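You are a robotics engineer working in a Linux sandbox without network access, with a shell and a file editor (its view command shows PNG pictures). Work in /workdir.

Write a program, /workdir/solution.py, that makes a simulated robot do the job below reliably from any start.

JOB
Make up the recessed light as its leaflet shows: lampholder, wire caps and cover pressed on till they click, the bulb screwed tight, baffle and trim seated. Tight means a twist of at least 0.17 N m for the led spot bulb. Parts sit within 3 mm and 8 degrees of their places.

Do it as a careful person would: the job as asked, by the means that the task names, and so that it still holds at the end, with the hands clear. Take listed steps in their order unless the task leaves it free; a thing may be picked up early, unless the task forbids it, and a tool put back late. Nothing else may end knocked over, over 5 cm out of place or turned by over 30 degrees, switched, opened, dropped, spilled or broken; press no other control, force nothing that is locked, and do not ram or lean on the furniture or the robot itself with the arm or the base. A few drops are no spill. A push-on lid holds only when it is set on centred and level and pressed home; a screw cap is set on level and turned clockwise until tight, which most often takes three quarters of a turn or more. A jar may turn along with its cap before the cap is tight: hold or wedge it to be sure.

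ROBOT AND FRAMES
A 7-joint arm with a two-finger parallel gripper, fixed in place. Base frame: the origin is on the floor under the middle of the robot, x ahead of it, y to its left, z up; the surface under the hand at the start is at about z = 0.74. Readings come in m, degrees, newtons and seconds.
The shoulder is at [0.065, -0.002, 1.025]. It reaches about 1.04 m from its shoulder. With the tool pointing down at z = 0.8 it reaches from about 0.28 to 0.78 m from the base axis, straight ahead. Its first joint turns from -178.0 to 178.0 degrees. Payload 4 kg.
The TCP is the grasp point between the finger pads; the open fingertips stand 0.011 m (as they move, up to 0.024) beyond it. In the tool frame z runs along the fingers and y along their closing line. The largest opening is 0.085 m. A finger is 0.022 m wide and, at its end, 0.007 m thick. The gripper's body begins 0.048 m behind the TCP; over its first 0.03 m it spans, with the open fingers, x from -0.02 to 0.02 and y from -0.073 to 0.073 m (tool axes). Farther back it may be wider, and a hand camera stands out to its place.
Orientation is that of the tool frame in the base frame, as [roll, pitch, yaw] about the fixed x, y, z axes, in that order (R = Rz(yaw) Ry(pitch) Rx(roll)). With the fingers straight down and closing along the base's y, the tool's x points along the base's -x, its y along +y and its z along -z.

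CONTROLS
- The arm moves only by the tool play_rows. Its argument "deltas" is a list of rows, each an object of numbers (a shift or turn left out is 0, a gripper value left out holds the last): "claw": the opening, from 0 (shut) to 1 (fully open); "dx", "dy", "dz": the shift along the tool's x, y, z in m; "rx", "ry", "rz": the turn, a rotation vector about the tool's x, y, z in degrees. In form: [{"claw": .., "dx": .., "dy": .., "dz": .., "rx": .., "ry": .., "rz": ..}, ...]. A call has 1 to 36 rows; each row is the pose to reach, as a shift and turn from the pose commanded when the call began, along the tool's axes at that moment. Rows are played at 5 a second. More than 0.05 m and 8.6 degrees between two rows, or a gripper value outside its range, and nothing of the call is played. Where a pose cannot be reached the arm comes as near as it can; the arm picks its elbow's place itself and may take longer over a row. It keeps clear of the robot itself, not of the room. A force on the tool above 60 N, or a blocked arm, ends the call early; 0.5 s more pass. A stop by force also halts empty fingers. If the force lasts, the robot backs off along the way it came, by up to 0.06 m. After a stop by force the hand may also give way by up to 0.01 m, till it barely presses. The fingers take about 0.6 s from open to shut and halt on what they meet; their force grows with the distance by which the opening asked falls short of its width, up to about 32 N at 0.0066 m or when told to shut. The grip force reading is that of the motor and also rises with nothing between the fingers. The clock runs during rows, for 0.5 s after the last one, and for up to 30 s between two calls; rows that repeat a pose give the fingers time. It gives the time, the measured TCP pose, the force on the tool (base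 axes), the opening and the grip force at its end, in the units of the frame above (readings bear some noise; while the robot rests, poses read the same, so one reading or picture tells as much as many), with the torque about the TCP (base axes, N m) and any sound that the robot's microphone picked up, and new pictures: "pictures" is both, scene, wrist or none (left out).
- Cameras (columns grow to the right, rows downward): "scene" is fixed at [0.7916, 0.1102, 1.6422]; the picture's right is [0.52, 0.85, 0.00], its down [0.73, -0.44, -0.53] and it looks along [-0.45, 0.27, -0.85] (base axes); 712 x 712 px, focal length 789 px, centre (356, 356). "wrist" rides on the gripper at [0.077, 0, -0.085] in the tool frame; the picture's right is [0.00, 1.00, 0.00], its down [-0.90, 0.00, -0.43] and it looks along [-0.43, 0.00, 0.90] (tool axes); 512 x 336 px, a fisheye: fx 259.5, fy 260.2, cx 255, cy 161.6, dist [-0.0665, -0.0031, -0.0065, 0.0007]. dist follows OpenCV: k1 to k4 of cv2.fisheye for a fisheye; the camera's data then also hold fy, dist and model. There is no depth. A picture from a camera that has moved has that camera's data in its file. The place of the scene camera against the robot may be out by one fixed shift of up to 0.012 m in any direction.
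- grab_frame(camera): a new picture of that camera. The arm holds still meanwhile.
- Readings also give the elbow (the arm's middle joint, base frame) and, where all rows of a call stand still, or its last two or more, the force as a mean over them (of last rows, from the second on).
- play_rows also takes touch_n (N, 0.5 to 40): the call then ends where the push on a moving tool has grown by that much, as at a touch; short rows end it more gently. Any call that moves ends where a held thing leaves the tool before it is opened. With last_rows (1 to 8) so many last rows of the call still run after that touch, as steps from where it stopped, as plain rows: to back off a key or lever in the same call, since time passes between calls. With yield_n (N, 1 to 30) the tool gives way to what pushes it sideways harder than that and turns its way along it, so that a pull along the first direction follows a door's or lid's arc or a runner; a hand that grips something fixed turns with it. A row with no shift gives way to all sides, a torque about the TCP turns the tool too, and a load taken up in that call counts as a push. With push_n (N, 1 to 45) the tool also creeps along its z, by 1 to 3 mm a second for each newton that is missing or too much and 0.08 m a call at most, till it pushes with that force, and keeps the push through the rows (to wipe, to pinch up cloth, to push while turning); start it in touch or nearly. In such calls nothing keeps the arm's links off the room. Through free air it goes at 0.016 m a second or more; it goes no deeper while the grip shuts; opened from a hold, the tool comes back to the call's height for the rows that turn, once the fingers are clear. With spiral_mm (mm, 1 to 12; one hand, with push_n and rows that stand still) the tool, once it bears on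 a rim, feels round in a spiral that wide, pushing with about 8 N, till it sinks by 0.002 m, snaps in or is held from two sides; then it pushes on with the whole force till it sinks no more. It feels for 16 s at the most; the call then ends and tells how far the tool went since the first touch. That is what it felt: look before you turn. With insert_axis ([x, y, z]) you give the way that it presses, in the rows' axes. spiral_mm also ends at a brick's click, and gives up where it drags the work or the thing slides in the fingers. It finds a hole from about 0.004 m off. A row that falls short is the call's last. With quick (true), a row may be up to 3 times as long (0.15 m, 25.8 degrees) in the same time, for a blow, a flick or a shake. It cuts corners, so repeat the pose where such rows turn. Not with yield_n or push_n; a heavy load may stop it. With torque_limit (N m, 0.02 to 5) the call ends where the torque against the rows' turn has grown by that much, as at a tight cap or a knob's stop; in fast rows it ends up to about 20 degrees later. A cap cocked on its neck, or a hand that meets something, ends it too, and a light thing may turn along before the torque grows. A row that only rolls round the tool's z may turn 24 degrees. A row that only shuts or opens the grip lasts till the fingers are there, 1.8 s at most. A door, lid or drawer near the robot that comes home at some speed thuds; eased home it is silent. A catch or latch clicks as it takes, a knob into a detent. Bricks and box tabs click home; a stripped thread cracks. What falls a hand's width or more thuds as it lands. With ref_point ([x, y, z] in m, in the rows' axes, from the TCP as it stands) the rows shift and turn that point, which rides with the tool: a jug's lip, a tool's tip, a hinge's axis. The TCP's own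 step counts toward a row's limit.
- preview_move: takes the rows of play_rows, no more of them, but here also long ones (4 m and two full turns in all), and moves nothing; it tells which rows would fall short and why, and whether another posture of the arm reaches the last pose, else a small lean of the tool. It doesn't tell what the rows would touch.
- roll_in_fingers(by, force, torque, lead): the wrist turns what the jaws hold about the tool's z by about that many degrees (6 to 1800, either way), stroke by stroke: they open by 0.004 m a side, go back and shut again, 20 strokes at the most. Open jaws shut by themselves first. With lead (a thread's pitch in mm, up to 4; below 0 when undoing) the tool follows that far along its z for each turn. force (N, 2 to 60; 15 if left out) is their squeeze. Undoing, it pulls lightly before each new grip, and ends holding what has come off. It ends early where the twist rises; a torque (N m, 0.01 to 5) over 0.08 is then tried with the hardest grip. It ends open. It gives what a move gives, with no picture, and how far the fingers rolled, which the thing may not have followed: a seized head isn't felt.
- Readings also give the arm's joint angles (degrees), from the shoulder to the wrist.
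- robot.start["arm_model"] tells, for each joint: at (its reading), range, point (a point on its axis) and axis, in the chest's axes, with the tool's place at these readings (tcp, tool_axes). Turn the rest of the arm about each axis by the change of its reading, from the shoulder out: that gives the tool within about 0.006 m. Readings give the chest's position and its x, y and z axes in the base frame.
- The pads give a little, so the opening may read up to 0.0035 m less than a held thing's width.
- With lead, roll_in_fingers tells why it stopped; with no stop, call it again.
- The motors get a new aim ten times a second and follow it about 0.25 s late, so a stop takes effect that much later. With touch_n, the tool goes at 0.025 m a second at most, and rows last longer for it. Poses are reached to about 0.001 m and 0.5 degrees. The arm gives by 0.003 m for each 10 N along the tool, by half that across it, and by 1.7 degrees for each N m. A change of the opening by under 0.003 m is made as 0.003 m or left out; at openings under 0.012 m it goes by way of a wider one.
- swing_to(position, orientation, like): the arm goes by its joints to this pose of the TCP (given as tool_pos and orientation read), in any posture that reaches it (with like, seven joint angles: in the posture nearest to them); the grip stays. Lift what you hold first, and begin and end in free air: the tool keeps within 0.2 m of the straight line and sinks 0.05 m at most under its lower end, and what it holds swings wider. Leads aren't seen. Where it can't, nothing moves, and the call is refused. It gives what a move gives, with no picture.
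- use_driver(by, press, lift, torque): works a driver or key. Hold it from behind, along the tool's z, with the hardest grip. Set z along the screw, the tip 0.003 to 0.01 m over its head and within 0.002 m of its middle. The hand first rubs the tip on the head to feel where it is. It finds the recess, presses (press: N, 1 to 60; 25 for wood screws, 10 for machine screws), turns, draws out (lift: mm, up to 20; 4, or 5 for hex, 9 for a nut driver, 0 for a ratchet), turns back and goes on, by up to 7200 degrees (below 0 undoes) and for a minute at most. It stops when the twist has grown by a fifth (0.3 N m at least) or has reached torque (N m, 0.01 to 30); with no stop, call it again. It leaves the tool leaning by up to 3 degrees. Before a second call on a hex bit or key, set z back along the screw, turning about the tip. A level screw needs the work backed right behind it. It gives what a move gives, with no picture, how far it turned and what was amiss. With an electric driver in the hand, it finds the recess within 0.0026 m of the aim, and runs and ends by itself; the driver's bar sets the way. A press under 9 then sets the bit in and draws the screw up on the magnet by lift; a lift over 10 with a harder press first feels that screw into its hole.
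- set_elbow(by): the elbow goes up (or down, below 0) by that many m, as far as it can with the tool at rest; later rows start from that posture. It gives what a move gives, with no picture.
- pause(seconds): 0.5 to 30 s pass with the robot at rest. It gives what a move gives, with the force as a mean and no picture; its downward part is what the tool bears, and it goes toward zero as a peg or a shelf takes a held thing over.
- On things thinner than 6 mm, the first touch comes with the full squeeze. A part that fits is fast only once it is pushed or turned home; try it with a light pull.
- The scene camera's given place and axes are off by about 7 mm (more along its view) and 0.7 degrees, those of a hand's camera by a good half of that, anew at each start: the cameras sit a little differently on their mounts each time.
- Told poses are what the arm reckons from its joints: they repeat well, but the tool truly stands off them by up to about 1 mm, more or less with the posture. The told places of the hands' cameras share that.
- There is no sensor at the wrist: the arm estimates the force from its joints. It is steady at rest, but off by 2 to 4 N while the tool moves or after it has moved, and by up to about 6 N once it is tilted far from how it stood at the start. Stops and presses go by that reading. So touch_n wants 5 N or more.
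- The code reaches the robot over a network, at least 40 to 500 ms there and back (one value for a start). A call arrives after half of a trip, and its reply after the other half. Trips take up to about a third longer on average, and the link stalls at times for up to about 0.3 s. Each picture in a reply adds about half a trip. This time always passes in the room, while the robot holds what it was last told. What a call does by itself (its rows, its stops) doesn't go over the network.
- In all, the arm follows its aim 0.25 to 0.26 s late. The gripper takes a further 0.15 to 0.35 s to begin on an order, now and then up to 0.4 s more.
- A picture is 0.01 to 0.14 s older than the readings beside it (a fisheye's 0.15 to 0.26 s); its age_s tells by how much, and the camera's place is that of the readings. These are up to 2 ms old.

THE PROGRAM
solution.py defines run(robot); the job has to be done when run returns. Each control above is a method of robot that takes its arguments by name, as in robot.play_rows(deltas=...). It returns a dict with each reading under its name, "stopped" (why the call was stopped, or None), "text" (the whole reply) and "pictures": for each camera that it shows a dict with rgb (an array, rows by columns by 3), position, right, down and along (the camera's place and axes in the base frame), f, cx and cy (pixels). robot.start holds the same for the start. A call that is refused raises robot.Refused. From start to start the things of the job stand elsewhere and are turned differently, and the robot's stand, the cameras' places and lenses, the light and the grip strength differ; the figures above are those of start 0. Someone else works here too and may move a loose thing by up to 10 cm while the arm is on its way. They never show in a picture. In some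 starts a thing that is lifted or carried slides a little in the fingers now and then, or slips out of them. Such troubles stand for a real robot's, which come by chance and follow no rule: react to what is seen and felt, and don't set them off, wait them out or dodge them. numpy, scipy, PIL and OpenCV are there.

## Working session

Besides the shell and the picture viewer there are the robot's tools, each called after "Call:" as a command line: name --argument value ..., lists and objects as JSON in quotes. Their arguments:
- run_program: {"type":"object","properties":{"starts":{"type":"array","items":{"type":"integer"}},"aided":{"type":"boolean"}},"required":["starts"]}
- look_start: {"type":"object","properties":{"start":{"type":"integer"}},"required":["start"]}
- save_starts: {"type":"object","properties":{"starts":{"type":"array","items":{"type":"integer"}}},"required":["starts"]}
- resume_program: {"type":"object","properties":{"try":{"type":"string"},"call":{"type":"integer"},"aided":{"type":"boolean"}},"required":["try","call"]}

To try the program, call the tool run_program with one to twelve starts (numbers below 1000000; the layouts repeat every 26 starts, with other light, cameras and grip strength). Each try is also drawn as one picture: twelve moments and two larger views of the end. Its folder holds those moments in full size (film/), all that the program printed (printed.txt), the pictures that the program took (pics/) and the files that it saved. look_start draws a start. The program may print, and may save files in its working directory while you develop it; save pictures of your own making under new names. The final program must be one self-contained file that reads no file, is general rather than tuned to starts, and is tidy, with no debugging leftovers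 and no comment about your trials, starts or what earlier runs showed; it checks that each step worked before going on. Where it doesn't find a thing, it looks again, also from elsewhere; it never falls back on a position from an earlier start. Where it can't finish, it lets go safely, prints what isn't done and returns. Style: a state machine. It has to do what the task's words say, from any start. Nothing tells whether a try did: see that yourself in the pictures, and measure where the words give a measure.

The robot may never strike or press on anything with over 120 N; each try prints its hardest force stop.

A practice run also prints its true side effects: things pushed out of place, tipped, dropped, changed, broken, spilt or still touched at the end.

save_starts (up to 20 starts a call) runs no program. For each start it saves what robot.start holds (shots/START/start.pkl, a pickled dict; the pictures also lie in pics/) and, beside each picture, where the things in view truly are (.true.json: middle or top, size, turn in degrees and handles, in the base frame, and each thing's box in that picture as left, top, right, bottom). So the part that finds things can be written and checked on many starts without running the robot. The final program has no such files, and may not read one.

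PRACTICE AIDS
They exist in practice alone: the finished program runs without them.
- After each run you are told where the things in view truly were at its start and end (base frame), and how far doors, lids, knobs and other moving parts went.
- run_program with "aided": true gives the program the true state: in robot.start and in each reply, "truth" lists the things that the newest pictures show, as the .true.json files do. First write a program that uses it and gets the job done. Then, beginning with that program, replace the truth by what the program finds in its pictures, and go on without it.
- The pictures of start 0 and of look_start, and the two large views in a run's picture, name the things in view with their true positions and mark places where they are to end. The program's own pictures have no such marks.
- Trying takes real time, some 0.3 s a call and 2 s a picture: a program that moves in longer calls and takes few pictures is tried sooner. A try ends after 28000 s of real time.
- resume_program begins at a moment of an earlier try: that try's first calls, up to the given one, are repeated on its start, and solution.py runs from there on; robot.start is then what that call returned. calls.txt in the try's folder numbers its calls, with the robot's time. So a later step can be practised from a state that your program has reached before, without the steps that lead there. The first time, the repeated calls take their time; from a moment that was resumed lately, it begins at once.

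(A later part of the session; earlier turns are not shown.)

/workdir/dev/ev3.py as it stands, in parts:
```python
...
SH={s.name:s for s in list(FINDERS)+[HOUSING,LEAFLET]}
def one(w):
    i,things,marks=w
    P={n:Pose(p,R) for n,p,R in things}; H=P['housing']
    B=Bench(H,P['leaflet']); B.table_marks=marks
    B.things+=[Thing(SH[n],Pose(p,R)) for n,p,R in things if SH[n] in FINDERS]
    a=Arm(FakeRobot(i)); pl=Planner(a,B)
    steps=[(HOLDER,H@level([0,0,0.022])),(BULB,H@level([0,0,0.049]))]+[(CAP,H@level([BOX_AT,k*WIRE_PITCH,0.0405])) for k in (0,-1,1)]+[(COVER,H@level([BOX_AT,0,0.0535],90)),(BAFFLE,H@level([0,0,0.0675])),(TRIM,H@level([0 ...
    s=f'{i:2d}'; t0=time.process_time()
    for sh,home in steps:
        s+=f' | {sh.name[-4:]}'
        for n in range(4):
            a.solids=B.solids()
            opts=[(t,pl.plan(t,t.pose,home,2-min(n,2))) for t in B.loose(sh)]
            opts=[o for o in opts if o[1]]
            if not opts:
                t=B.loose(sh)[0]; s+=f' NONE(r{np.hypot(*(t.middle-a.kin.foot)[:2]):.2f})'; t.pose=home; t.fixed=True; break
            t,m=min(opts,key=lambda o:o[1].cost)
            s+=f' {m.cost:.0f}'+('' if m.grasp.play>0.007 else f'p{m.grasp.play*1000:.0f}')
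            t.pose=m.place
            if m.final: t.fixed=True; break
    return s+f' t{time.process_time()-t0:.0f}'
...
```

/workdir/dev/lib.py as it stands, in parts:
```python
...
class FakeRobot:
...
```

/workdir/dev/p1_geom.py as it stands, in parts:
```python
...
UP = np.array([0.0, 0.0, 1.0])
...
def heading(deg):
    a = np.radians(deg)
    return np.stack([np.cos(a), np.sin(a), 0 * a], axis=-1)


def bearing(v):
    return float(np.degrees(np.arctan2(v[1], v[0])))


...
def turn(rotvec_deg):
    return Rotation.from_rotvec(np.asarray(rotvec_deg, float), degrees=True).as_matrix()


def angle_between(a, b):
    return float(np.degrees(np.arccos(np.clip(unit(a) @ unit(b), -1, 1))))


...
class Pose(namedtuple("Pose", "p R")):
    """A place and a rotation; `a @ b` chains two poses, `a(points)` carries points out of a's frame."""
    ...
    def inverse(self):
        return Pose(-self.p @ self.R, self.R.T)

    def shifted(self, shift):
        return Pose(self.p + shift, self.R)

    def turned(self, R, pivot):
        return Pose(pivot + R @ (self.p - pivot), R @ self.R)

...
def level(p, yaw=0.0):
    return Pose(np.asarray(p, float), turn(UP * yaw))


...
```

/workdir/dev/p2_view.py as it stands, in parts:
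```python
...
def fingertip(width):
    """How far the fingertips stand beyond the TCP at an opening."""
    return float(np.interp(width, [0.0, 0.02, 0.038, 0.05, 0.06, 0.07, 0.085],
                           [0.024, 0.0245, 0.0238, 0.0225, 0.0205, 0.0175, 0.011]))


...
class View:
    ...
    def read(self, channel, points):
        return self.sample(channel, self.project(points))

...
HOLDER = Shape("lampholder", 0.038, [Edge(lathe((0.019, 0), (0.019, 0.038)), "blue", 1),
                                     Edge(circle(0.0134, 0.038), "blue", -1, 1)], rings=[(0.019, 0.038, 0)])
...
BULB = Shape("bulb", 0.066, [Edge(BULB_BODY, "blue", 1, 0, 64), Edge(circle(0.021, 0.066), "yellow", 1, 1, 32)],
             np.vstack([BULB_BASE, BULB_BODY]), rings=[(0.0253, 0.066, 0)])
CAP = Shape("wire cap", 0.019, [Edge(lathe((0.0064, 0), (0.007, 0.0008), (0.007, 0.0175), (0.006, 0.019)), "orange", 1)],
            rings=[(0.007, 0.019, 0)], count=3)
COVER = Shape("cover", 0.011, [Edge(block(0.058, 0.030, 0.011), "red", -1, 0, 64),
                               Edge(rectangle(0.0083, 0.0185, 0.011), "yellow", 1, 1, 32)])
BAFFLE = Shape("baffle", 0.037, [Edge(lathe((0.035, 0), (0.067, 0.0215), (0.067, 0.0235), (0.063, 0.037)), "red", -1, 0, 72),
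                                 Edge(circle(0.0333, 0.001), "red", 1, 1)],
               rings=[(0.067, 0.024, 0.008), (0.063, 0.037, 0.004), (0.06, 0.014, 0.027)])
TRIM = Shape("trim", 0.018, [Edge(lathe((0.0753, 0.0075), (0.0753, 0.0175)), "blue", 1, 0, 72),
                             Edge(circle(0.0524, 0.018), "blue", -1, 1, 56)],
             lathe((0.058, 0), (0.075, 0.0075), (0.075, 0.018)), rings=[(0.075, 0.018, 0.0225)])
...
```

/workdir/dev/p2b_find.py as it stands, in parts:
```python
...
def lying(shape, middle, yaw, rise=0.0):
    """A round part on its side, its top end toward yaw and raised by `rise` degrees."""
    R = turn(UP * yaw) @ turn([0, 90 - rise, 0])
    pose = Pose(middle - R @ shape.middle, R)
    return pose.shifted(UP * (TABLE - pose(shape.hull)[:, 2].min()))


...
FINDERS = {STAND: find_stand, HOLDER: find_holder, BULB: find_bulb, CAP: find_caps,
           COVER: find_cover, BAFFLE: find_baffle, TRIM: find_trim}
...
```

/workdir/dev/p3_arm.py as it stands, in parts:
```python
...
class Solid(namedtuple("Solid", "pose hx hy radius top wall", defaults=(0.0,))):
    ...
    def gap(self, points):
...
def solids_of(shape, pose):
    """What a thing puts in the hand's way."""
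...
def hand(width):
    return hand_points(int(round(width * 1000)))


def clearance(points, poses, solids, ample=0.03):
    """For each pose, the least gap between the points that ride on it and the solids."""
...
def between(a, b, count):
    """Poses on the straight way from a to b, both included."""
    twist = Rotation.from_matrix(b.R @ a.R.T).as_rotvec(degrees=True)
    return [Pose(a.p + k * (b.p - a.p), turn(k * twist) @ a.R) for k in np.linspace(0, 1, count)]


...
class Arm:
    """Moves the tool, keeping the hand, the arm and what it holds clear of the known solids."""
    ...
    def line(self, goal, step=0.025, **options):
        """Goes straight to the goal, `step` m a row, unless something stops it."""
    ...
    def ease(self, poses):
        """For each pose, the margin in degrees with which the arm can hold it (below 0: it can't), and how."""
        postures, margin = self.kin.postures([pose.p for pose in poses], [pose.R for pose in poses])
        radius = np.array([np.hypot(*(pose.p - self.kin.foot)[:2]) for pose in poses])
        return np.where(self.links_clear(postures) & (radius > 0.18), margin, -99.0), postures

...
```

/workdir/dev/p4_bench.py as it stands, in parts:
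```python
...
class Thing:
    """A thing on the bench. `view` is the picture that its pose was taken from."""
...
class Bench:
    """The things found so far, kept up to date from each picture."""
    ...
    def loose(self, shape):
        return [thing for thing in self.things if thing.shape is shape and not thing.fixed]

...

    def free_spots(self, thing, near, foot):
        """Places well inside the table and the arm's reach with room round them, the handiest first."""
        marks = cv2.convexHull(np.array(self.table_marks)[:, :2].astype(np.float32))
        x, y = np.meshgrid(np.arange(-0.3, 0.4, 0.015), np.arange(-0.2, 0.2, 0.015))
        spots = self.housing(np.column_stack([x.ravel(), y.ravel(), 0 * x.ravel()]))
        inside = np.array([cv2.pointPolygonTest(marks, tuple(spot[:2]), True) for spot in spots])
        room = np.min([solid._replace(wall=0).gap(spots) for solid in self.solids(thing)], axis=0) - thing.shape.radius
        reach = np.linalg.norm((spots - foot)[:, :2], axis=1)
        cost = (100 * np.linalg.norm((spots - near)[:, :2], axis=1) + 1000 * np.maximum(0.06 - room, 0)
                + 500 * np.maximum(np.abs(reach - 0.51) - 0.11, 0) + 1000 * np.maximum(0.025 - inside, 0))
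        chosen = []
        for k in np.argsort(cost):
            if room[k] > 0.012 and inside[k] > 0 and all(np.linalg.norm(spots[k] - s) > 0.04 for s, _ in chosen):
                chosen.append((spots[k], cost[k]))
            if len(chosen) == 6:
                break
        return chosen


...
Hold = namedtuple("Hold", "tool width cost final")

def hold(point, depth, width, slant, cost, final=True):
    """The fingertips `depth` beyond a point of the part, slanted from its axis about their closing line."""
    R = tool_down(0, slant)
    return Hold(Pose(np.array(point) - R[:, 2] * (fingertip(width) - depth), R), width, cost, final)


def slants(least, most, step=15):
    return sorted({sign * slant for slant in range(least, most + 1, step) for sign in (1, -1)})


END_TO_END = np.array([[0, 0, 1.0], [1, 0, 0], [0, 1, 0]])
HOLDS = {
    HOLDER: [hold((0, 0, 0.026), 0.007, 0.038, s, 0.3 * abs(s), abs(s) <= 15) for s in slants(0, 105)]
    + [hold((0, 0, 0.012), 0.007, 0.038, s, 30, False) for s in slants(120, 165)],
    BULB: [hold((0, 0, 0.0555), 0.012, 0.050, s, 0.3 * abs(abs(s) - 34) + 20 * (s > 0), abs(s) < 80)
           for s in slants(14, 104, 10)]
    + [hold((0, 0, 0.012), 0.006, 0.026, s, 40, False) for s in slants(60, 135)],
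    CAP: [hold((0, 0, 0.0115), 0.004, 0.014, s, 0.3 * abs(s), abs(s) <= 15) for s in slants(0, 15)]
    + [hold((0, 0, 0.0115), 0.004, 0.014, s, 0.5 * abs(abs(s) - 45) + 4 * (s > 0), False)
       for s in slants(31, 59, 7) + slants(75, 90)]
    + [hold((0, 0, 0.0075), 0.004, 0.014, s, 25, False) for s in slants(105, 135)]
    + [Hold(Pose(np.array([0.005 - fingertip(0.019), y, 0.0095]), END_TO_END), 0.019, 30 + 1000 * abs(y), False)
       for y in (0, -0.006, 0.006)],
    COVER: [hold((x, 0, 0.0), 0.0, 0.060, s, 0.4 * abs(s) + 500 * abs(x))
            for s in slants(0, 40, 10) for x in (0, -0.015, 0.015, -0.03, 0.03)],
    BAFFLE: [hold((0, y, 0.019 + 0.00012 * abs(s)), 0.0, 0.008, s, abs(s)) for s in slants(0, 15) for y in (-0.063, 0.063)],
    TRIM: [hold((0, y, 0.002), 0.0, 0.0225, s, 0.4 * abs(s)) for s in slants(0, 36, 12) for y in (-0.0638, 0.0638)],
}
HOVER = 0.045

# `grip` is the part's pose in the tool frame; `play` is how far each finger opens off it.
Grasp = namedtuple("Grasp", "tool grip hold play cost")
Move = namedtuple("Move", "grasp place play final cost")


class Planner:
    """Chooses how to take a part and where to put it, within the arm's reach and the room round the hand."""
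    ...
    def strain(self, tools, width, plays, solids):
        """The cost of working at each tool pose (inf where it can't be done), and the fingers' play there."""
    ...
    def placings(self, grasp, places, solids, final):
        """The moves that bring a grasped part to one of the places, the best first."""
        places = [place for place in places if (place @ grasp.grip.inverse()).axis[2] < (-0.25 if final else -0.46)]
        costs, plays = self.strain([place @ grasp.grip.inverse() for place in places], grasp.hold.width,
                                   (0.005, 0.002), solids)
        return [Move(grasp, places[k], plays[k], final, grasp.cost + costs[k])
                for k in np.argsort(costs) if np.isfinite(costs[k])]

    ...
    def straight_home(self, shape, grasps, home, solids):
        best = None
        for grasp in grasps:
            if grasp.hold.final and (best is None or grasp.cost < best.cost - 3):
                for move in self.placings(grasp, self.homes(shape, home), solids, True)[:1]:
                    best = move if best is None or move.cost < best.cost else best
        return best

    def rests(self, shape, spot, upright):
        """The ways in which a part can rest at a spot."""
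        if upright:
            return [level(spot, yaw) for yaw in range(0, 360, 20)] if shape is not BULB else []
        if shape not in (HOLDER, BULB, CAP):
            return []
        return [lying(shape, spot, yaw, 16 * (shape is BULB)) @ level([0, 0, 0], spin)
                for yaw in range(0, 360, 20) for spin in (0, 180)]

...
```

```bash
cd /workdir; for f in x2 x5; do echo "#### $f"; cat dev/$f.py; done | cut -c1-220; for r in 011 012 014; do echo "### $r"; cut -c1-230 runs/${r}_start0/printed.txt | head -30; done; ls runs/014_start0 | head -30
```

```text
#### x2

def run(robot):
    a,H,T=setup(robot,0)
    p=np.array(T['lampholder'][0]['centre'])
    R=tool_down(90)
    g=Pose(at_height(p,TABLE+0.038-0.018+fingertip(0.038)),R)
    a.travel(g.shifted(UP*0.07)); a.set_opening(0.056); a.look('pre')
    a.settle(g); say(a,'at')
    a.set_opening(0); say(a,'shut'); a.look('shut')
    a.go(g.shifted(UP*0.10)); a.look('up')
    h=Pose(at_height(H.p,g.p[2]+0.022),R)
    a.go(at_height(H.p,0) is None or Pose(at_height(H.p,g.p[2]+0.10),R))
    a.settle(h.shifted(UP*0.014)); say(a,'hover'); truth_of(a,'lampholder')
    a.line(h.shifted(-UP*0.005),0.002,touch_n=6); say(a,'touch'); truth_of(a,'lampholder')
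    for f in (12,20,30,42):
        a.note(robot.play_rows(deltas=[{}]*6,push_n=f)); say(a,f'push{f}')
    truth_of(a,'lampholder')
    a.set_opening(0.052); say(a,'open')
    a.go(a.pose.shifted(UP*0.08)); truth_of(a,'lampholder')
#### x5

def groove(v,P):
    a0=bearing(P.inverse()(v.eye.p)); zs=np.linspace(-0.003,0.022,100); an=a0+np.linspace(-50,50,30)
    pr=v.read('red',P(0.007*heading(an)[:,None]+zs[None,:,None]*UP)).mean(0)
    g=lambda z:np.interp(z,zs,pr)
    dip=lambda z:max((g(z+k-0.002)+g(z+k+0.002))/2/g(z+k)-1 for k in (-0.0008,-0.0004,0,0.0004,0.0008))
    return dip(0.0125)-dip(0.0065)
def run(robot):
    a,H,T=setup(robot,0)
    a.solids+=[Solid(H,0,0,0.026,0.846)]
    others=solids_of(COVER,level([0.633,0.527,TABLE],-171))+solids_of(STAND,level([0.6746,0.39,TABLE]))+solids_of(BAFFLE,level([0.198,0.374,TABLE]))
    a.solids+=others
    for n,wy in ((1,-0.033),(2,0.0),(0,0.033)):
        p=np.array(sorted(T['cap'],key=lambda t:-t['centre'][1])[n]['centre'])
        a.set_opening(0.06)
        a.travel(a.pick_viewpoint(p,0.16) or a.pick_viewpoint(p,0.2)); v=a.look('cap')
        f=min(find_caps(v),key=lambda f:np.linalg.norm(f.pose.p-p)); B=f.pose
        e=groove(v,B)
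        if e<0: B=B.turned(turn(UP*180),B(CAP.middle))
        print(f.quality,B(CAP.middle),B.axis,e)
        yaw=bearing(B.axis); best=[]
        for pitch in (60,55,50,45,40,30):
          for flip in (0,180):
            R=tool_down(yaw,-pitch)
            apex=at_height(B([0,0,0.0135]),TABLE+0.0015)
            g=Pose(apex-R@[0.011,0,fingertip(0.014)],R@turn([0,0,flip]))
            grip=g.inverse()@B
            goals=[H@level([BOX_AT,wy,WIRE_SHOULDER+0.003],y)@grip.inverse() for y in range(0,360,15)]
            m=a.ease(goals)[0]; cl=clearance(hand(0.02),goals,a.solids)
            k=np.argmax(np.minimum(m,12)+1000*cl)
            c0=clearance(hand(0.03),[g],a.solids)[0]; c1=clearance(hand(0.03)[hand(0.03)[:,2]<-0.02],[g],[TABLE_TOP])[0]; m0=a.ease([g])[0][0]
            NOTE(pitch,flip,m0,c0,c1,m[k],cl[k],k*15)
            if m0>10 and min(c0,c1)>0.003 and m[k]>10: best.append((cl[k]+0.002*(flip>0),pitch,flip,g,goals[k],grip))
        if not best: print('none'); continue
        c,pitch,flip,g,goal,grip=max(best,key=lambda b:b[0]); print(c,pitch,flip)
        a.set_opening(0.03); a.travel(g.shifted(UP*0.04)); a.look('pre')
        a.settle(g.shifted(UP*0.006)); a.settle(g); a.look('at')
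        a.set_opening(0); say(a,'shut')
        a.go(g.shifted(UP*0.05)); a.look('up')
        a.load=grip(CAP.hull)
        a.travel(goal.shifted(UP*0.04))
        a.settle(goal.shifted(UP*0.012)); say(a,'hover'); a.look('hover')
        a.line(goal.shifted(-UP*0.008),0.001,touch_n=6); say(a,'touch'); truth_of(a,'cap')
        if n==2:
            for f in (15,30):
                a.note(robot.play_rows(deltas=[{}]*6,push_n=f,insert_axis=(a.pose.R.T@-UP).tolist())); say(a,f'push{f}')
        a.set_opening(0.02); a.load=np.zeros((0,3))
        a.go(a.pose.shifted(UP*0.04)); truth_of(a,'cap')
### 011
['stopped', 'text', 't', 'tool_pos', 'orientation', 'force', 'torque', 'grip_width', 'grip_force', 'joint angles', 'elbow', "joints allow a turn about the tool's z of", 'chest position', 'chest axes', 'truth', 'pictures', 'arm_mod
0.703125 [0.59586599 0.42229895 0.76104116] [-0.9469731  -0.16512418  0.27563736]
50 0 [36.44396873] [0.0128936] 48.540263106603476 0.016609465155414456
50 180 [36.48128883] [0.0128936] 48.525354413989476 0.016609465155414442
40 0 [24.83768619] [0.01314012] 48.68423365207127 0.016600850856684172
40 180 [24.84549378] [0.01314012] 48.67078131250619 0.016600850856684172
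30 0 [23.02595235] [0.01381095] 50.71063997623969 0.016456230594596666
30 180 [23.03597506] [0.01381095] 52.52205279485537 0.01645623059459677
20 0 [33.08924519] [0.01488573] 38.31852194743709 0.010754496805245274
20 180 [33.09633643] [0.01488573] 54.365992084968184 0.01075449680524515
at t: 58.1 | p: [0.5696, 0.4172, 0.7736] | force: [1.2, -2.1, 3.5] | torque: [0.37, 0.1, 0.09] | width: 0.07 | force: 0.0
shut t: 60.0 | p: [0.5677, 0.42, 0.7751] | force: [-0.8, 0.6, 4.5] | mean force: [-0.63, -0.25, 4.13] | torque: [0.14, -0.05, -0.07] | width: 0.0499 | force: 31.0
   truth [([0.598, 0.421, 0.814], 74, 22.0)]
Traceback (most recent call last):
  File "solution.py", line 905, in run
    a.travel(goal.shifted(UP*0.06));
    ~~~~~~~~^^^^^^^^^^^^^^^^^^^^^^^
  File "solution.py", line 829, in travel
    raise Fault("the arm found no way to a pose")
<run_path>.Fault: the arm found no way to a pose
### 012
0.703125 [0.59587572 0.42223087 0.76104116] [-0.94747042 -0.16224626  0.27563736]
50 180 [21.52322575] [-0.00088145] 48.52535441398942 0.016609465155414428
40 180 [24.9553849] [0.00244539] 48.670781312506165 0.016600850856684307
30 180 [23.16884029] [0.01273981] 52.52205279485537 0.016456230594596655
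20 180 [33.17513737] [0.01488573] 54.365992084968184 0.010754496805245145
at t: 56.3 | p: [0.5688, 0.4182, 0.7735] | force: [0.1, 1.0, -0.7] | torque: [-0.03, -0.06, -0.05] | width: 0.0704 | force: 0.0
shut t: 58.4 | p: [0.5688, 0.4182, 0.7736] | force: [-1.1, -0.1, 0.7] | mean force: [-0.72, 0.12, 0.46] | torque: [-0.08, -0.06, 0.07] | width: 0.0499 | force: 31.7
   truth [([0.599, 0.422, 0.82], 74, 7.0)]
hover t: 76.9 | p: [0.3557, 0.5204, 0.8667] | force: [-3.3, 0.5, -0.9] | torque: [-0.04, -0.38, 0.02] | width: 0.0493 | force: 30.2
   truth [([0.359, 0.52, 0.835], 2, 171.0)]
touch t: 79.4 | p: [0.357, 0.5202, 0.8538] | force: [-1.3, 0.0, -1.2] | torque: [-0.13, -0.55, 0.1] | width: 0.0493 | force: 30.6 | stopped in row 8: the force on the tool changed by as much as was asked; the commanded pose now li
   truth [([0.36, 0.52, 0.822], 0, 171.0)]
open t: 80.9 | p: [0.355, 0.5203, 0.8536] | force: [-1.0, 0.3, 0.0] | mean force: [-1.02, 0.14, -0.75] | torque: [0.07, -0.04, 0.06] | width: 0.066 | force: 0.1
   truth [([0.36, 0.52, 0.822], 0, 171.0)]
   truth [([0.36, 0.52, 0.822], 0, 171.0)]
roll t: 100.9 | p: [0.3604, 0.5205, 0.8586] | force: [-2.0, 2.6, 0.3] | mean force: [-1.98, 2.36, 0.32] | torque: [-0.34, -0.34, 0.07] | width: 0.0737 | force: 0.2 | fingers rolled: 180.0 | strokes: 2
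   truth [([0.36, 0.52, 0.821], 0, -9.0)]
### 014
1.0 [0.48879599 0.38614666 0.747     ] [-1.88860445e-01  9.82003937e-01  2.22044605e-16] 0.13868958317755675
0.0014037802970146267 30 180
shut t: 221.1 | p: [0.4878, 0.3933, 0.7681] | force: [-1.3, 0.3, 2.5] | mean force: [-1.2, 0.19, 2.19] | torque: [0.07, 0.04, 0.23] | width: 0.0141 | force: 32.0
hover t: 237.1 | p: [0.4786, 0.468, 0.8142] | force: [-1.6, 4.9, 13.1] | torque: [0.04, -0.61, -0.22] | width: 0.0141 | force: 32.0
touch t: 239.1 | p: [0.4786, 0.468, 0.8143] | force: [-2.7, -0.2, 2.9] | torque: [-0.02, -0.64, -0.16] | width: 0.0141 | force: 31.9 | stopped in row 6: the force on the tool changed by as much as was asked; the commanded pose now
   truth [([0.544, 0.486, 0.747], 90, -115.0), ([0.478, 0.489, 0.808], 0, -90.0), ([0.632, 0.329, 0.747], 90, 121.0)]
   truth [([0.544, 0.486, 0.747], 90, -115.0), ([0.484, 0.534, 0.769], 88, 31.0), ([0.632, 0.329, 0.747], 90, 121.0)]
1.0 [0.63178491 0.32931138 0.747     ] [-5.12909015e-01  8.58442976e-01  2.22044605e-16] 0.15926421564339144
0.0029999999999999662 40 180
shut t: 270.9 | p: [0.626, 0.3391, 0.7677] | force: [-1.2, 2.7, -0.1] | mean force: [-1.21, 2.76, -0.1] | torque: [-0.29, 0.14, 0.13] | width: 0.0141 | force: 31.4
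hover t: 286.2 | p: [0.479, 0.5005, 0.816] | force: [-1.9, -1.5, 2.0] | torque: [0.13, -0.52, -0.17] | width: 0.0141 | force: 31.9
touch t: 288.9 | p: [0.4785, 0.4998, 0.8109] | force: [-3.2, -2.7, 2.7] | torque: [0.11, -0.57, -0.2] | width: 0.0141 | force: 31.5 | stopped in row 10: the force on the tool changed by as much as was asked; the commanded pose now
   truth [([0.544, 0.486, 0.747], 90, -115.0), ([0.484, 0.534, 0.769], 88, 31.0), ([0.479, 0.521, 0.799], 4, -89.0)]
push15 t: 291.0 | p: [0.4786, 0.499, 0.8027] | force: [-5.5, -5.2, 10.5] | mean force: [-5.08, -4.72, 8.53] | torque: [0.09, -0.58, -0.09] | width: 0.0141 | force: 31.2
push30 t: 292.9 | p: [0.4785, 0.4992, 0.8005] | force: [-9.5, -13.7, 30.0] | mean force: [-8.79, -12.2, 25.91] | torque: [0.31, -0.55, 0.03] | width: 0.0141 | force: 31.7 | heard: snap
   truth [([0.544, 0.486, 0.747], 90, -115.0), ([0.484, 0.534, 0.769], 88, 31.0), ([0.478, 0.52, 0.79], 0, -89.0)]
0.9791666666666666 [0.54427724 0.48600298 0.747     ] [-4.23353324e-01 -9.05964659e-01  2.22044605e-16] -0.05337957809340721
none
calls.txt
film
film.png
log.txt
pics
printed.txt
solution.py
v001_cap.pkl
v002_pre.pkl
v003_at.pkl
v004_up.pkl
v005_hover.pkl
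v006_cap.pkl
v007_cap.pkl
v008_cap.pkl
v009_pre.pkl
v010_at.pkl
v011_up.pkl
v012_hover.pkl
v013_cap.pkl
v014_cap.pkl
v015_cap.pkl
```

View /workdir/start0/pics/000_wrist.png

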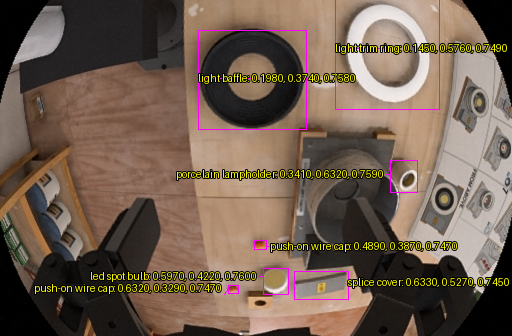

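```bash
cd /workdir; python3 - <<'E'
s=open('dev/p4_bench.py').read()
# holds
old=s[s.index("def hold("):s.index("HOVER = 0.045")]
new='''def hold(point, depth, width, slant, cost, final=True):
    """The fingertips `depth` beyond a point of the part, slanted from its axis about their closing line."""
    R = tool_down(0, slant)
    return Hold(Pose(np.array(point) - R[:, 2] * (fingertip(width) - depth), R), width, cost, final)


def skew_hold(shape, skew, slant, aside):
    """A hold over the corners of a lying part, for where there is no room to take it straight across."""
    width = float(np.abs(heading(skew)[:2]) @ (2 * shape.radius, shape.height))
    straight = hold(shape.middle, 0.005, round(width, 3), slant, 35 + 1000 * abs(aside), False)
    tool = straight.tool.turned(turn([skew, 0, 0]), shape.middle)
    return straight._replace(tool=tool.shifted(aside * tool.R[:, 0]))


def slants(least, most, step=15):
    return sorted({sign * slant for slant in range(least, most + 1, step) for sign in (1, -1)})


HOLDS = {
    HOLDER: [hold((0, 0, 0.026), 0.007, 0.038, s, 0.3 * abs(s), abs(s) <= 15) for s in slants(0, 105)]
    + [hold((0, 0, 0.012), 0.007, 0.038, s, 30, False) for s in slants(120, 165)],
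    BULB: [hold((0, 0, 0.0555), 0.012, 0.050, s, 0.3 * abs(abs(s) - 34) + 20 * (s > 0), abs(s) < 80)
           for s in slants(14, 104, 10)]
    + [hold((0, 0, 0.012), 0.006, 0.026, s, 40, False) for s in slants(60, 135)],
    CAP: [hold((0, 0, 0.0115), 0.004, 0.014, s, 0.3 * abs(s), abs(s) <= 15) for s in slants(0, 15)]
    + [hold((0, 0, 0.0115), 0.004, 0.014, s, 0.5 * abs(abs(s) - 45) + 4 * (s > 0), False)
       for s in slants(31, 59, 7) + slants(75, 90)]
    + [hold((0, 0, 0.0075), 0.004, 0.014, s, 25, False) for s in slants(105, 135)]
    + [skew_hold(CAP, skew, s, aside) for skew in slants(25, 65, 20) + [90]
       for s in slants(75, 105) for aside in (0, -0.005, 0.005)],
    COVER: [hold((x, 0, 0.0), 0.0, 0.060, s, 0.4 * abs(s) + 500 * abs(x), abs(x) < 0.04 and abs(s) <= 40)
            for s in slants(0, 50, 10) for x in (0, -0.015, 0.015, -0.03, 0.03, -0.045, 0.045)],
    BAFFLE: [hold((0, y, 0.019 + 0.00012 * abs(s)), 0.0, 0.008, s, abs(s)) for s in slants(0, 15) for y in (-0.063, 0.063)],
    TRIM: [hold((0, y, 0.002), 0.0, 0.0225, s, 0.4 * abs(s)) for s in slants(0, 36, 12) for y in (-0.0638, 0.0638)],
}
'''
s=s.replace(old,new)
old=s[s.index("    def rests("):]
new='''    def rests(self, shape, spot, upright, solids):
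        """The ways in which a part can rest at a spot; lying, only those from which it is easily taken up."""
        if upright:
            return [level(spot, yaw) for yaw in range(0, 360, 20)] if shape is not BULB else []
        if shape not in (HOLDER, BULB, CAP):
            return []
        poses = [lying(shape, spot, yaw, 16 * (shape is BULB)) @ level([0, 0, 0], 180) for yaw in range(0, 360, 20)]
        onward = hold(shape.middle, 0.0, 2 * shape.radius, -45, 0)
        costs = self.strain([pose @ onward.tool for pose in poses], onward.width, (0.008,), solids)[0]
        return [pose @ level([0, 0, 0], spin) for pose, cost in zip(poses, costs) if cost <= costs.min() + 8
                for spin in (0, 180)]

    def ways_aside(self, thing, grasps, upright):
        """The moves that put a part down at a free spot, the best first."""
        solids, moves = self.bench.solids(thing), []
        for spot, cost in self.bench.free_spots(thing, self.arm.kin.foot):
            if moves and moves[0].cost < grasps[0].cost + cost + 5:
                break
            places = self.rests(thing.shape, spot, upright, solids)
            moves += [move._replace(cost=move.cost + cost)
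                      for grasp in grasps for move in self.placings(grasp, places, solids, False)[:1]]
            moves.sort(key=lambda move: move.cost)
        return moves

    def plan(self, thing, pose, home, detours=2):
        """The best move home, else to a resting place from which at most `detours` - 1 more are needed."""
        solids = self.bench.solids(thing)
        grasps = self.grasps(thing.shape, pose, solids, not detours)
        direct = self.straight_home(thing.shape, grasps, home, solids)
        if not detours or not grasps or (direct and direct.cost < 45):
            return direct
        options = [direct] if direct else []
        for upright in (True, False):
            for move in self.ways_aside(thing, grasps[:8], upright)[:3]:
                if options and move.cost + 25 > min(option.cost for option in options):
                    break
                then = self.plan(thing, move.place, home, detours - 1)
                if then:
                    options.append(move._replace(cost=move.cost + 25 + then.cost))
                    break
        return min(options, key=lambda move: move.cost, default=None)

    def pressing(self, point, width, solids, slants=(0,)):
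        """The easiest tool pose with the fingertips on a point, or None."""
        tools = [Pose(point - R[:, 2] * fingertip(width) + UP * 0.011 * abs(R[2, 0]), R)
                 for R in (tool_down(yaw, slant) for yaw in range(0, 360, 15) for slant in slants)]
        costs = (self.strain(tools, width, (0.0,), solids)[0] + [0.5 * angle_between(tool.axis, -UP) for tool in tools]
                 + 0.05 * np.abs(self.arm.ease(tools)[1] - self.arm.joints).max(1))
        return tools[np.argmin(costs)] if np.isfinite(costs.min()) else None

    def slide(self, thing):
        """A free way along the table to where a part that can't be gripped can be, or None."""
        solids, options = self.bench.solids(thing), []
        inward = bearing(self.arm.kin.foot - thing.pose.p)
        edge = np.vstack([np.linspace(a, b, 8) for a, b in zip(thing.shape.hull, np.roll(thing.shape.hull, 1, 0))])
        for shift in (length * heading(inward + off) for length in (0.04, 0.07, 0.1) for off in slants(0, 90, 30)):
            end = thing.pose.shifted(shift)
            gaps = clearance(edge, between(thing.pose, end, 10), solids)
            if gaps.min() >= min(0.008, gaps[0] - 0.0005) and self.bench.on_table(end.p) > 0:
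                options += [(grasp.cost + 100 * np.linalg.norm(shift), shift)
                            for grasp in self.grasps(thing.shape, end, solids)[:1]]
        return min(options, key=lambda option: option[0])[1] if options else None
'''
s=s.replace(old,new)
old=s[s.index("    def free_spots("):s.index("        room = np.min(")]
new='''    def on_table(self, point):
        """How far a point lies inside the part of the table that things were seen on."""
        marks = cv2.convexHull(np.array(self.table_marks)[:, :2].astype(np.float32))
        return cv2.pointPolygonTest(marks, tuple(point[:2]), True)

    def free_spots(self, thing, foot):
        """Places well inside the table and the arm's reach with room round them, the handiest first."""
        x, y = np.meshgrid(np.arange(-0.3, 0.4, 0.015), np.arange(-0.2, 0.2, 0.015))
        spots = self.housing(np.column_stack([x.ravel(), y.ravel(), 0 * x.ravel()]))
        inside = np.array([self.on_table(spot) for spot in spots])
'''
s=s.replace(old,new).replace("(spots - near)","(spots - thing.middle)")
open('dev/p4_bench.py','w').write(s)
s=open('dev/ev3.py').read()
s=s.replace("""t=B.loose(sh)[0]; s+=f' NONE(r{np.hypot(*(t.middle-a.kin.foot)[:2]):.2f})';""","""t=B.loose(sh)[0]; s+=f' NONE(r{np.hypot(*(t.middle-a.kin.foot)[:2]):.2f}) {pl.slide(t) if sh is COVER else ""}';""")
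open('dev/ev3.py','w').write(s)
E
export OMP_NUM_THREADS=1 OPENBLAS_NUM_THREADS=1; time timeout 570 python3 dev/ev3.py | sed 's/| ffle.*t/t/; s/| lder 9 //'
```

```text
 0 | bulb 3 |  cap 68p5 11 |  cap 117 71 44 |  cap 154 70 44 | over 29 t10
 1 | bulb 15 |  cap 95 36 11 |  cap 153 69 44 |  cap 198 71 44 | over 16 t10
 2 | bulb 4 |  cap 72 11 |  cap 121 70 44 |  cap 163 69 44 | over 25 t10
 3 | bulb 12 |  cap 46 11 |  cap 136 69 44 |  cap 147 69 44 | over 29 t10
 4 | bulb 3 |  cap 43 11 |  cap 88 44 |  cap 108 44 | over 17 t12
 5 | bulb 6 |  cap 45 11 |  cap 88p5 44 |  cap 96 44 | over 49 t11
 6 | lder 12 | bulb 12 |  cap 96 56 11 |  cap 147 75 44 |  cap NONE(r0.62)  | over 16 t17
 7 | bulb 3 |  cap 65 11 |  cap 138 75 44 |  cap 198 92 44 | over 22 t10
 8 | bulb 9 |  cap 67 11 |  cap 122 69 44 |  cap 169p5 73 44 | over 16 t10
 9 | bulb 12 |  cap 98 44 11 |  cap 134 69 44 |  cap NONE(r0.68)  | over 26 t7
10 | bulb 9 |  cap 72 11 |  cap 148 72 43 |  cap 158 68 43 | over 17 t10
11 | bulb 0 |  cap 38 11 |  cap 157 70 44 |  cap 209 111 44 | over 20 t11
12 | bulb 25 |  cap 84 36 11 |  cap 129 70 44 |  cap 177 75 44 | over NONE(r0.79) [-0.0869 -0.0495 -0.    ] t10
13 | bulb 11 |  cap 100 11 |  cap 165 79 44 |  cap 172 77 44 | over 22 t10
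14 | bulb 26 |  cap 77 11 |  cap 139 73 44 |  cap 172 73 44 | over 17 t12
15 | bulb 12 |  cap 56 11 |  cap 149 74 44 |  cap 176 82 44 | over 17 t12
16 | bulb 18 |  cap 49 11 |  cap 144 71 44 |  cap 160 69 44 | over 20 t11
17 | bulb 19 |  cap 55 11 |  cap 157 72 44 |  cap 149 70 44 | over 16 t10
18 | bulb 31 |  cap 48 11 |  cap 133 69 44 |  cap 174 85 44 | over 17 t11
19 | bulb 6 |  cap 66 11 |  cap 110 44 |  cap 143 69 44 | over 17 t10
21 | bulb 0 |  cap 45 11 |  cap 96 44 |  cap 137 76 44 | over 29 t10
22 | bulb 10 |  cap 37 11 |  cap 70 44 |  cap 119 69 44 | over 20 t10
23 | lder 39 | bulb 8 |  cap 57 11 |  cap 123p2 44 |  cap 277p2 83 43 | over 16 t12
24 | bulb 75 3 |  cap 72p5 11 |  cap 121 75 44 |  cap 180 71 44 | over NONE(r0.77) [-0.0528 -0.0459 -0.    ] t11
25 | bulb 15 |  cap 98p2 11 |  cap 131 70 44 |  cap 163 70 44 | over 17 t11
real	2m17.494s
user	4m24.380s
sys	0m0.550s
```

```bash
cd /workdir; cat > /tmp/e.py <<'E'
import sys; sys.path.insert(0,'/workdir/dev')
from ev3 import *
for w in W:
    i,things,marks=w
    if i not in (6,9,23): continue
    P={n:Pose(p,R) for n,p,R in things}; H=P['housing']
    B=Bench(H,P['leaflet']); B.table_marks=marks
    B.things+=[Thing(SH[n],Pose(p,R)) for n,p,R in things if SH[n] in FINDERS and n not in('lampholder','bulb','wire cap')]
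    a=Arm(FakeRobot(i)); pl=Planner(a,B); a.solids=B.solids()
    for n,p,R in things:
        if n!='wire cap': continue
        t=Thing(CAP,Pose(p,R)); l=H.inverse()@t.pose
        if l.p[1]<0.05: continue
        g=pl.grasps(CAP,t.pose,B.solids(t))
        print(i,l(CAP.middle),bearing(l.axis),[(round(x.cost),x.hold.width,x.play) for x in g[:8]],[ (H.inverse()(s)[:2],round(c)) for s,c in B.free_spots(t,a.kin.foot)][:3])
        if g: print('   ',[round(m.cost) for m in pl.ways_aside(t,g[:8],False)])
        print('  near',[(x.shape.name,round(min(s.gap(t.middle) for s in solids_of(x.shape,x.pose)),3)) for x in B.things])
E
python3 /tmp/e.py
```

```text
6 [0.0185 0.0911 0.007 ] 30.152006587907366 [(62, 0.023, np.float64(0.008)), (62, 0.023, np.float64(0.008)), (73, 0.023, np.float64(0.008)), (77, 0.023, np.float64(0.008)), (77, 0.023, np.float64(0.008)), (77, 0.023, np.float64(0.008))] [(array([0.09, 0.13]), 24), (array([ 0.045, -0.155]), 25), (array([0.135, 0.13 ]), 28)]
    [86, 86, 97, 101, 102, 102]
  near [('housing', np.float64(0.012)), ('leaflet', np.float64(0.1)), ('stand', np.float64(0.331)), ('cover', np.float64(0.221)), ('baffle', np.float64(0.201)), ('trim', np.float64(0.18))]
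9 [0.1975 0.0869 0.007 ] 73.17399980471482 [(26, 0.014, np.float64(0.008)), (33, 0.014, np.float64(0.008)), (35, 0.023, np.float64(0.008)), (35, 0.023, np.float64(0.008)), (35, 0.023, np.float64(0.008)), (35, 0.019, np.float64(0.008)), (35, 0.019, np.float64(0.008)), (35, 0.019, np.float64(0.008))] [(array([0.24, 0.04]), 7), (array([0.27, 0.01]), 11), (array([ 0.315, -0.005]), 15)]
    [33, 39, 42, 42, 42, 42, 42, 42]
  near [('housing', np.float64(0.038)), ('leaflet', np.float64(0.106)), ('baffle', np.float64(0.412)), ('trim', np.float64(0.357)), ('cover', np.float64(0.154)), ('stand', np.float64(0.21))]
9 [0.0853 0.0923 0.007 ] 2.76603667756811 [] [(array([0.24 , 0.025]), 17), (array([0.285, 0.025]), 21), (array([ 0.09 , -0.155]), 25)]
  near [('housing', np.float64(0.013)), ('leaflet', np.float64(0.112)), ('baffle', np.float64(0.32)), ('trim', np.float64(0.245)), ('cover', np.float64(0.198)), ('stand', np.float64(0.28))]
23 [0.0552 0.096  0.007 ] -54.960958478457506 [(51, 0.023, np.float64(0.008)), (93, 0.023, np.float64(0.0025)), (112, 0.023, np.float64(0.0025)), (112, 0.023, np.float64(0.0025))] [(array([0.06 , 0.115]), 33), (array([ 0.225, -0.065]), 33), (array([0.015, 0.115]), 35)]
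    [84, 90, 127, 132, 145, 145, 155, 157]
  near [('housing', np.float64(0.017)), ('leaflet', np.float64(0.056)), ('baffle', np.float64(0.295)), ('trim', np.float64(0.182)), ('cover', np.float64(0.171)), ('stand', np.float64(0.304))]
```

```bash
cd /workdir; sed -i 's/if cost <= costs.min() + 8$/if cost <= min(costs.min() + 8, 25)/' dev/p4_bench.py; cat > /tmp/e.py <<'E'
import sys; sys.path.insert(0,'/workdir/dev')
from ev3 import *
for w in W:
    i,things,marks=w
    if i not in (9,): continue
    P={n:Pose(p,R) for n,p,R in things}; H=P['housing']
    B=Bench(H,P['leaflet']); B.table_marks=marks
    a=Arm(FakeRobot(i)); pl=Planner(a,B); a.solids=B.solids()
    print(a.kin.range)
    for n,p,R in things:
        if n!='wire cap': continue
        t=Thing(CAP,Pose(p,R)); l=H.inverse()@t.pose
        if not (l.p[1]>0.05 and l.p[0]<0.1): continue
        print(np.hypot(*(t.middle-a.kin.foot)[:2]))
        for s in (90,-90):
          for aside in (-0.005,0.005):
            for spin in ((0,15,-15) if s>0 else (180,195,165)):
                h=skew_hold(CAP,90,s,aside); tool=t.pose@level([0,0,0],spin)@h.tool
                print(s,aside,spin,tool.axis,a.ease([tool,tool.shifted(UP*HOVER)])[0],a.ease([tool])[1],clearance(hand(0.035),[tool],a.solids))
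E
python3 /tmp/e.py
```

```text
[[-175.  175.]
 [-126.  126.]
 [-175.  175.]
 [   2.  145.]
 [-175.  175.]
 [-117.  117.]
 [-175.  175.]]
0.676848135184326
90 -0.005 0 [ 0.  0. -1.] [0.0064 0.0068] [[ 53.0906  67.227    0.      43.5996  -0.0071  69.1741 174.9936]] [0.0061]
90 -0.005 15 [ 0.173   0.1925 -0.9659] [2.4809 2.1591] [[ 53.805   56.0854   0.      71.9234   2.4449  37.0885 172.5191]] [-0.001]
90 -0.005 -15 [-0.173  -0.1925 -0.9659] [-99. -99.] [[ 52.5313  94.1838   0.     -16.8904  -1.2348 116.3467 175.1512]] [0.0052]
90 0.005 0 [ 0.  0. -1.] [0.0807 0.081 ] [[ 53.165   65.4681   0.      47.684   -0.0069  66.8485 174.9193]] [-0.0039]
90 0.005 15 [ 0.173   0.1925 -0.9659] [2.7378 2.3821] [[ 53.8989  55.2532   0.      74.5436   2.5933  35.3055 172.2622]] [-0.0057]
90 0.005 -15 [-0.173  -0.1925 -0.9659] [-99. -99.] [[ 52.5883  93.9692   0.     -16.8904  -1.2714 116.8053 175.0719]] [-0.0045]
-90 -0.005 180 [-0. -0. -1.] [0.0064 0.0068] [[ 53.0906  67.227    0.      43.5996  -0.0071  69.1741 174.9936]] [0.0061]
-90 -0.005 195 [ 0.173   0.1925 -0.9659] [2.4809 2.1591] [[ 53.805   56.0854   0.      71.9234   2.4449  37.0885 172.5191]] [-0.001]
-90 -0.005 165 [-0.173  -0.1925 -0.9659] [-99. -99.] [[ 52.5313  94.1838   0.     -16.8904  -1.2348 116.3467 175.1512]] [0.0052]
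-90 0.005 180 [-0. -0. -1.] [0.0807 0.081 ] [[ 53.165   65.4681   0.      47.684   -0.0069  66.8485 174.9193]] [-0.0039]
-90 0.005 195 [ 0.173   0.1925 -0.9659] [2.7378 2.3821] [[ 53.8989  55.2532   0.      74.5436   2.5933  35.3055 172.2622]] [-0.0057]
-90 0.005 165 [-0.173  -0.1925 -0.9659] [-99. -99.] [[ 52.5883  93.9692   0.     -16.8904  -1.2714 116.8053 175.0719]] [-0.0045]
```

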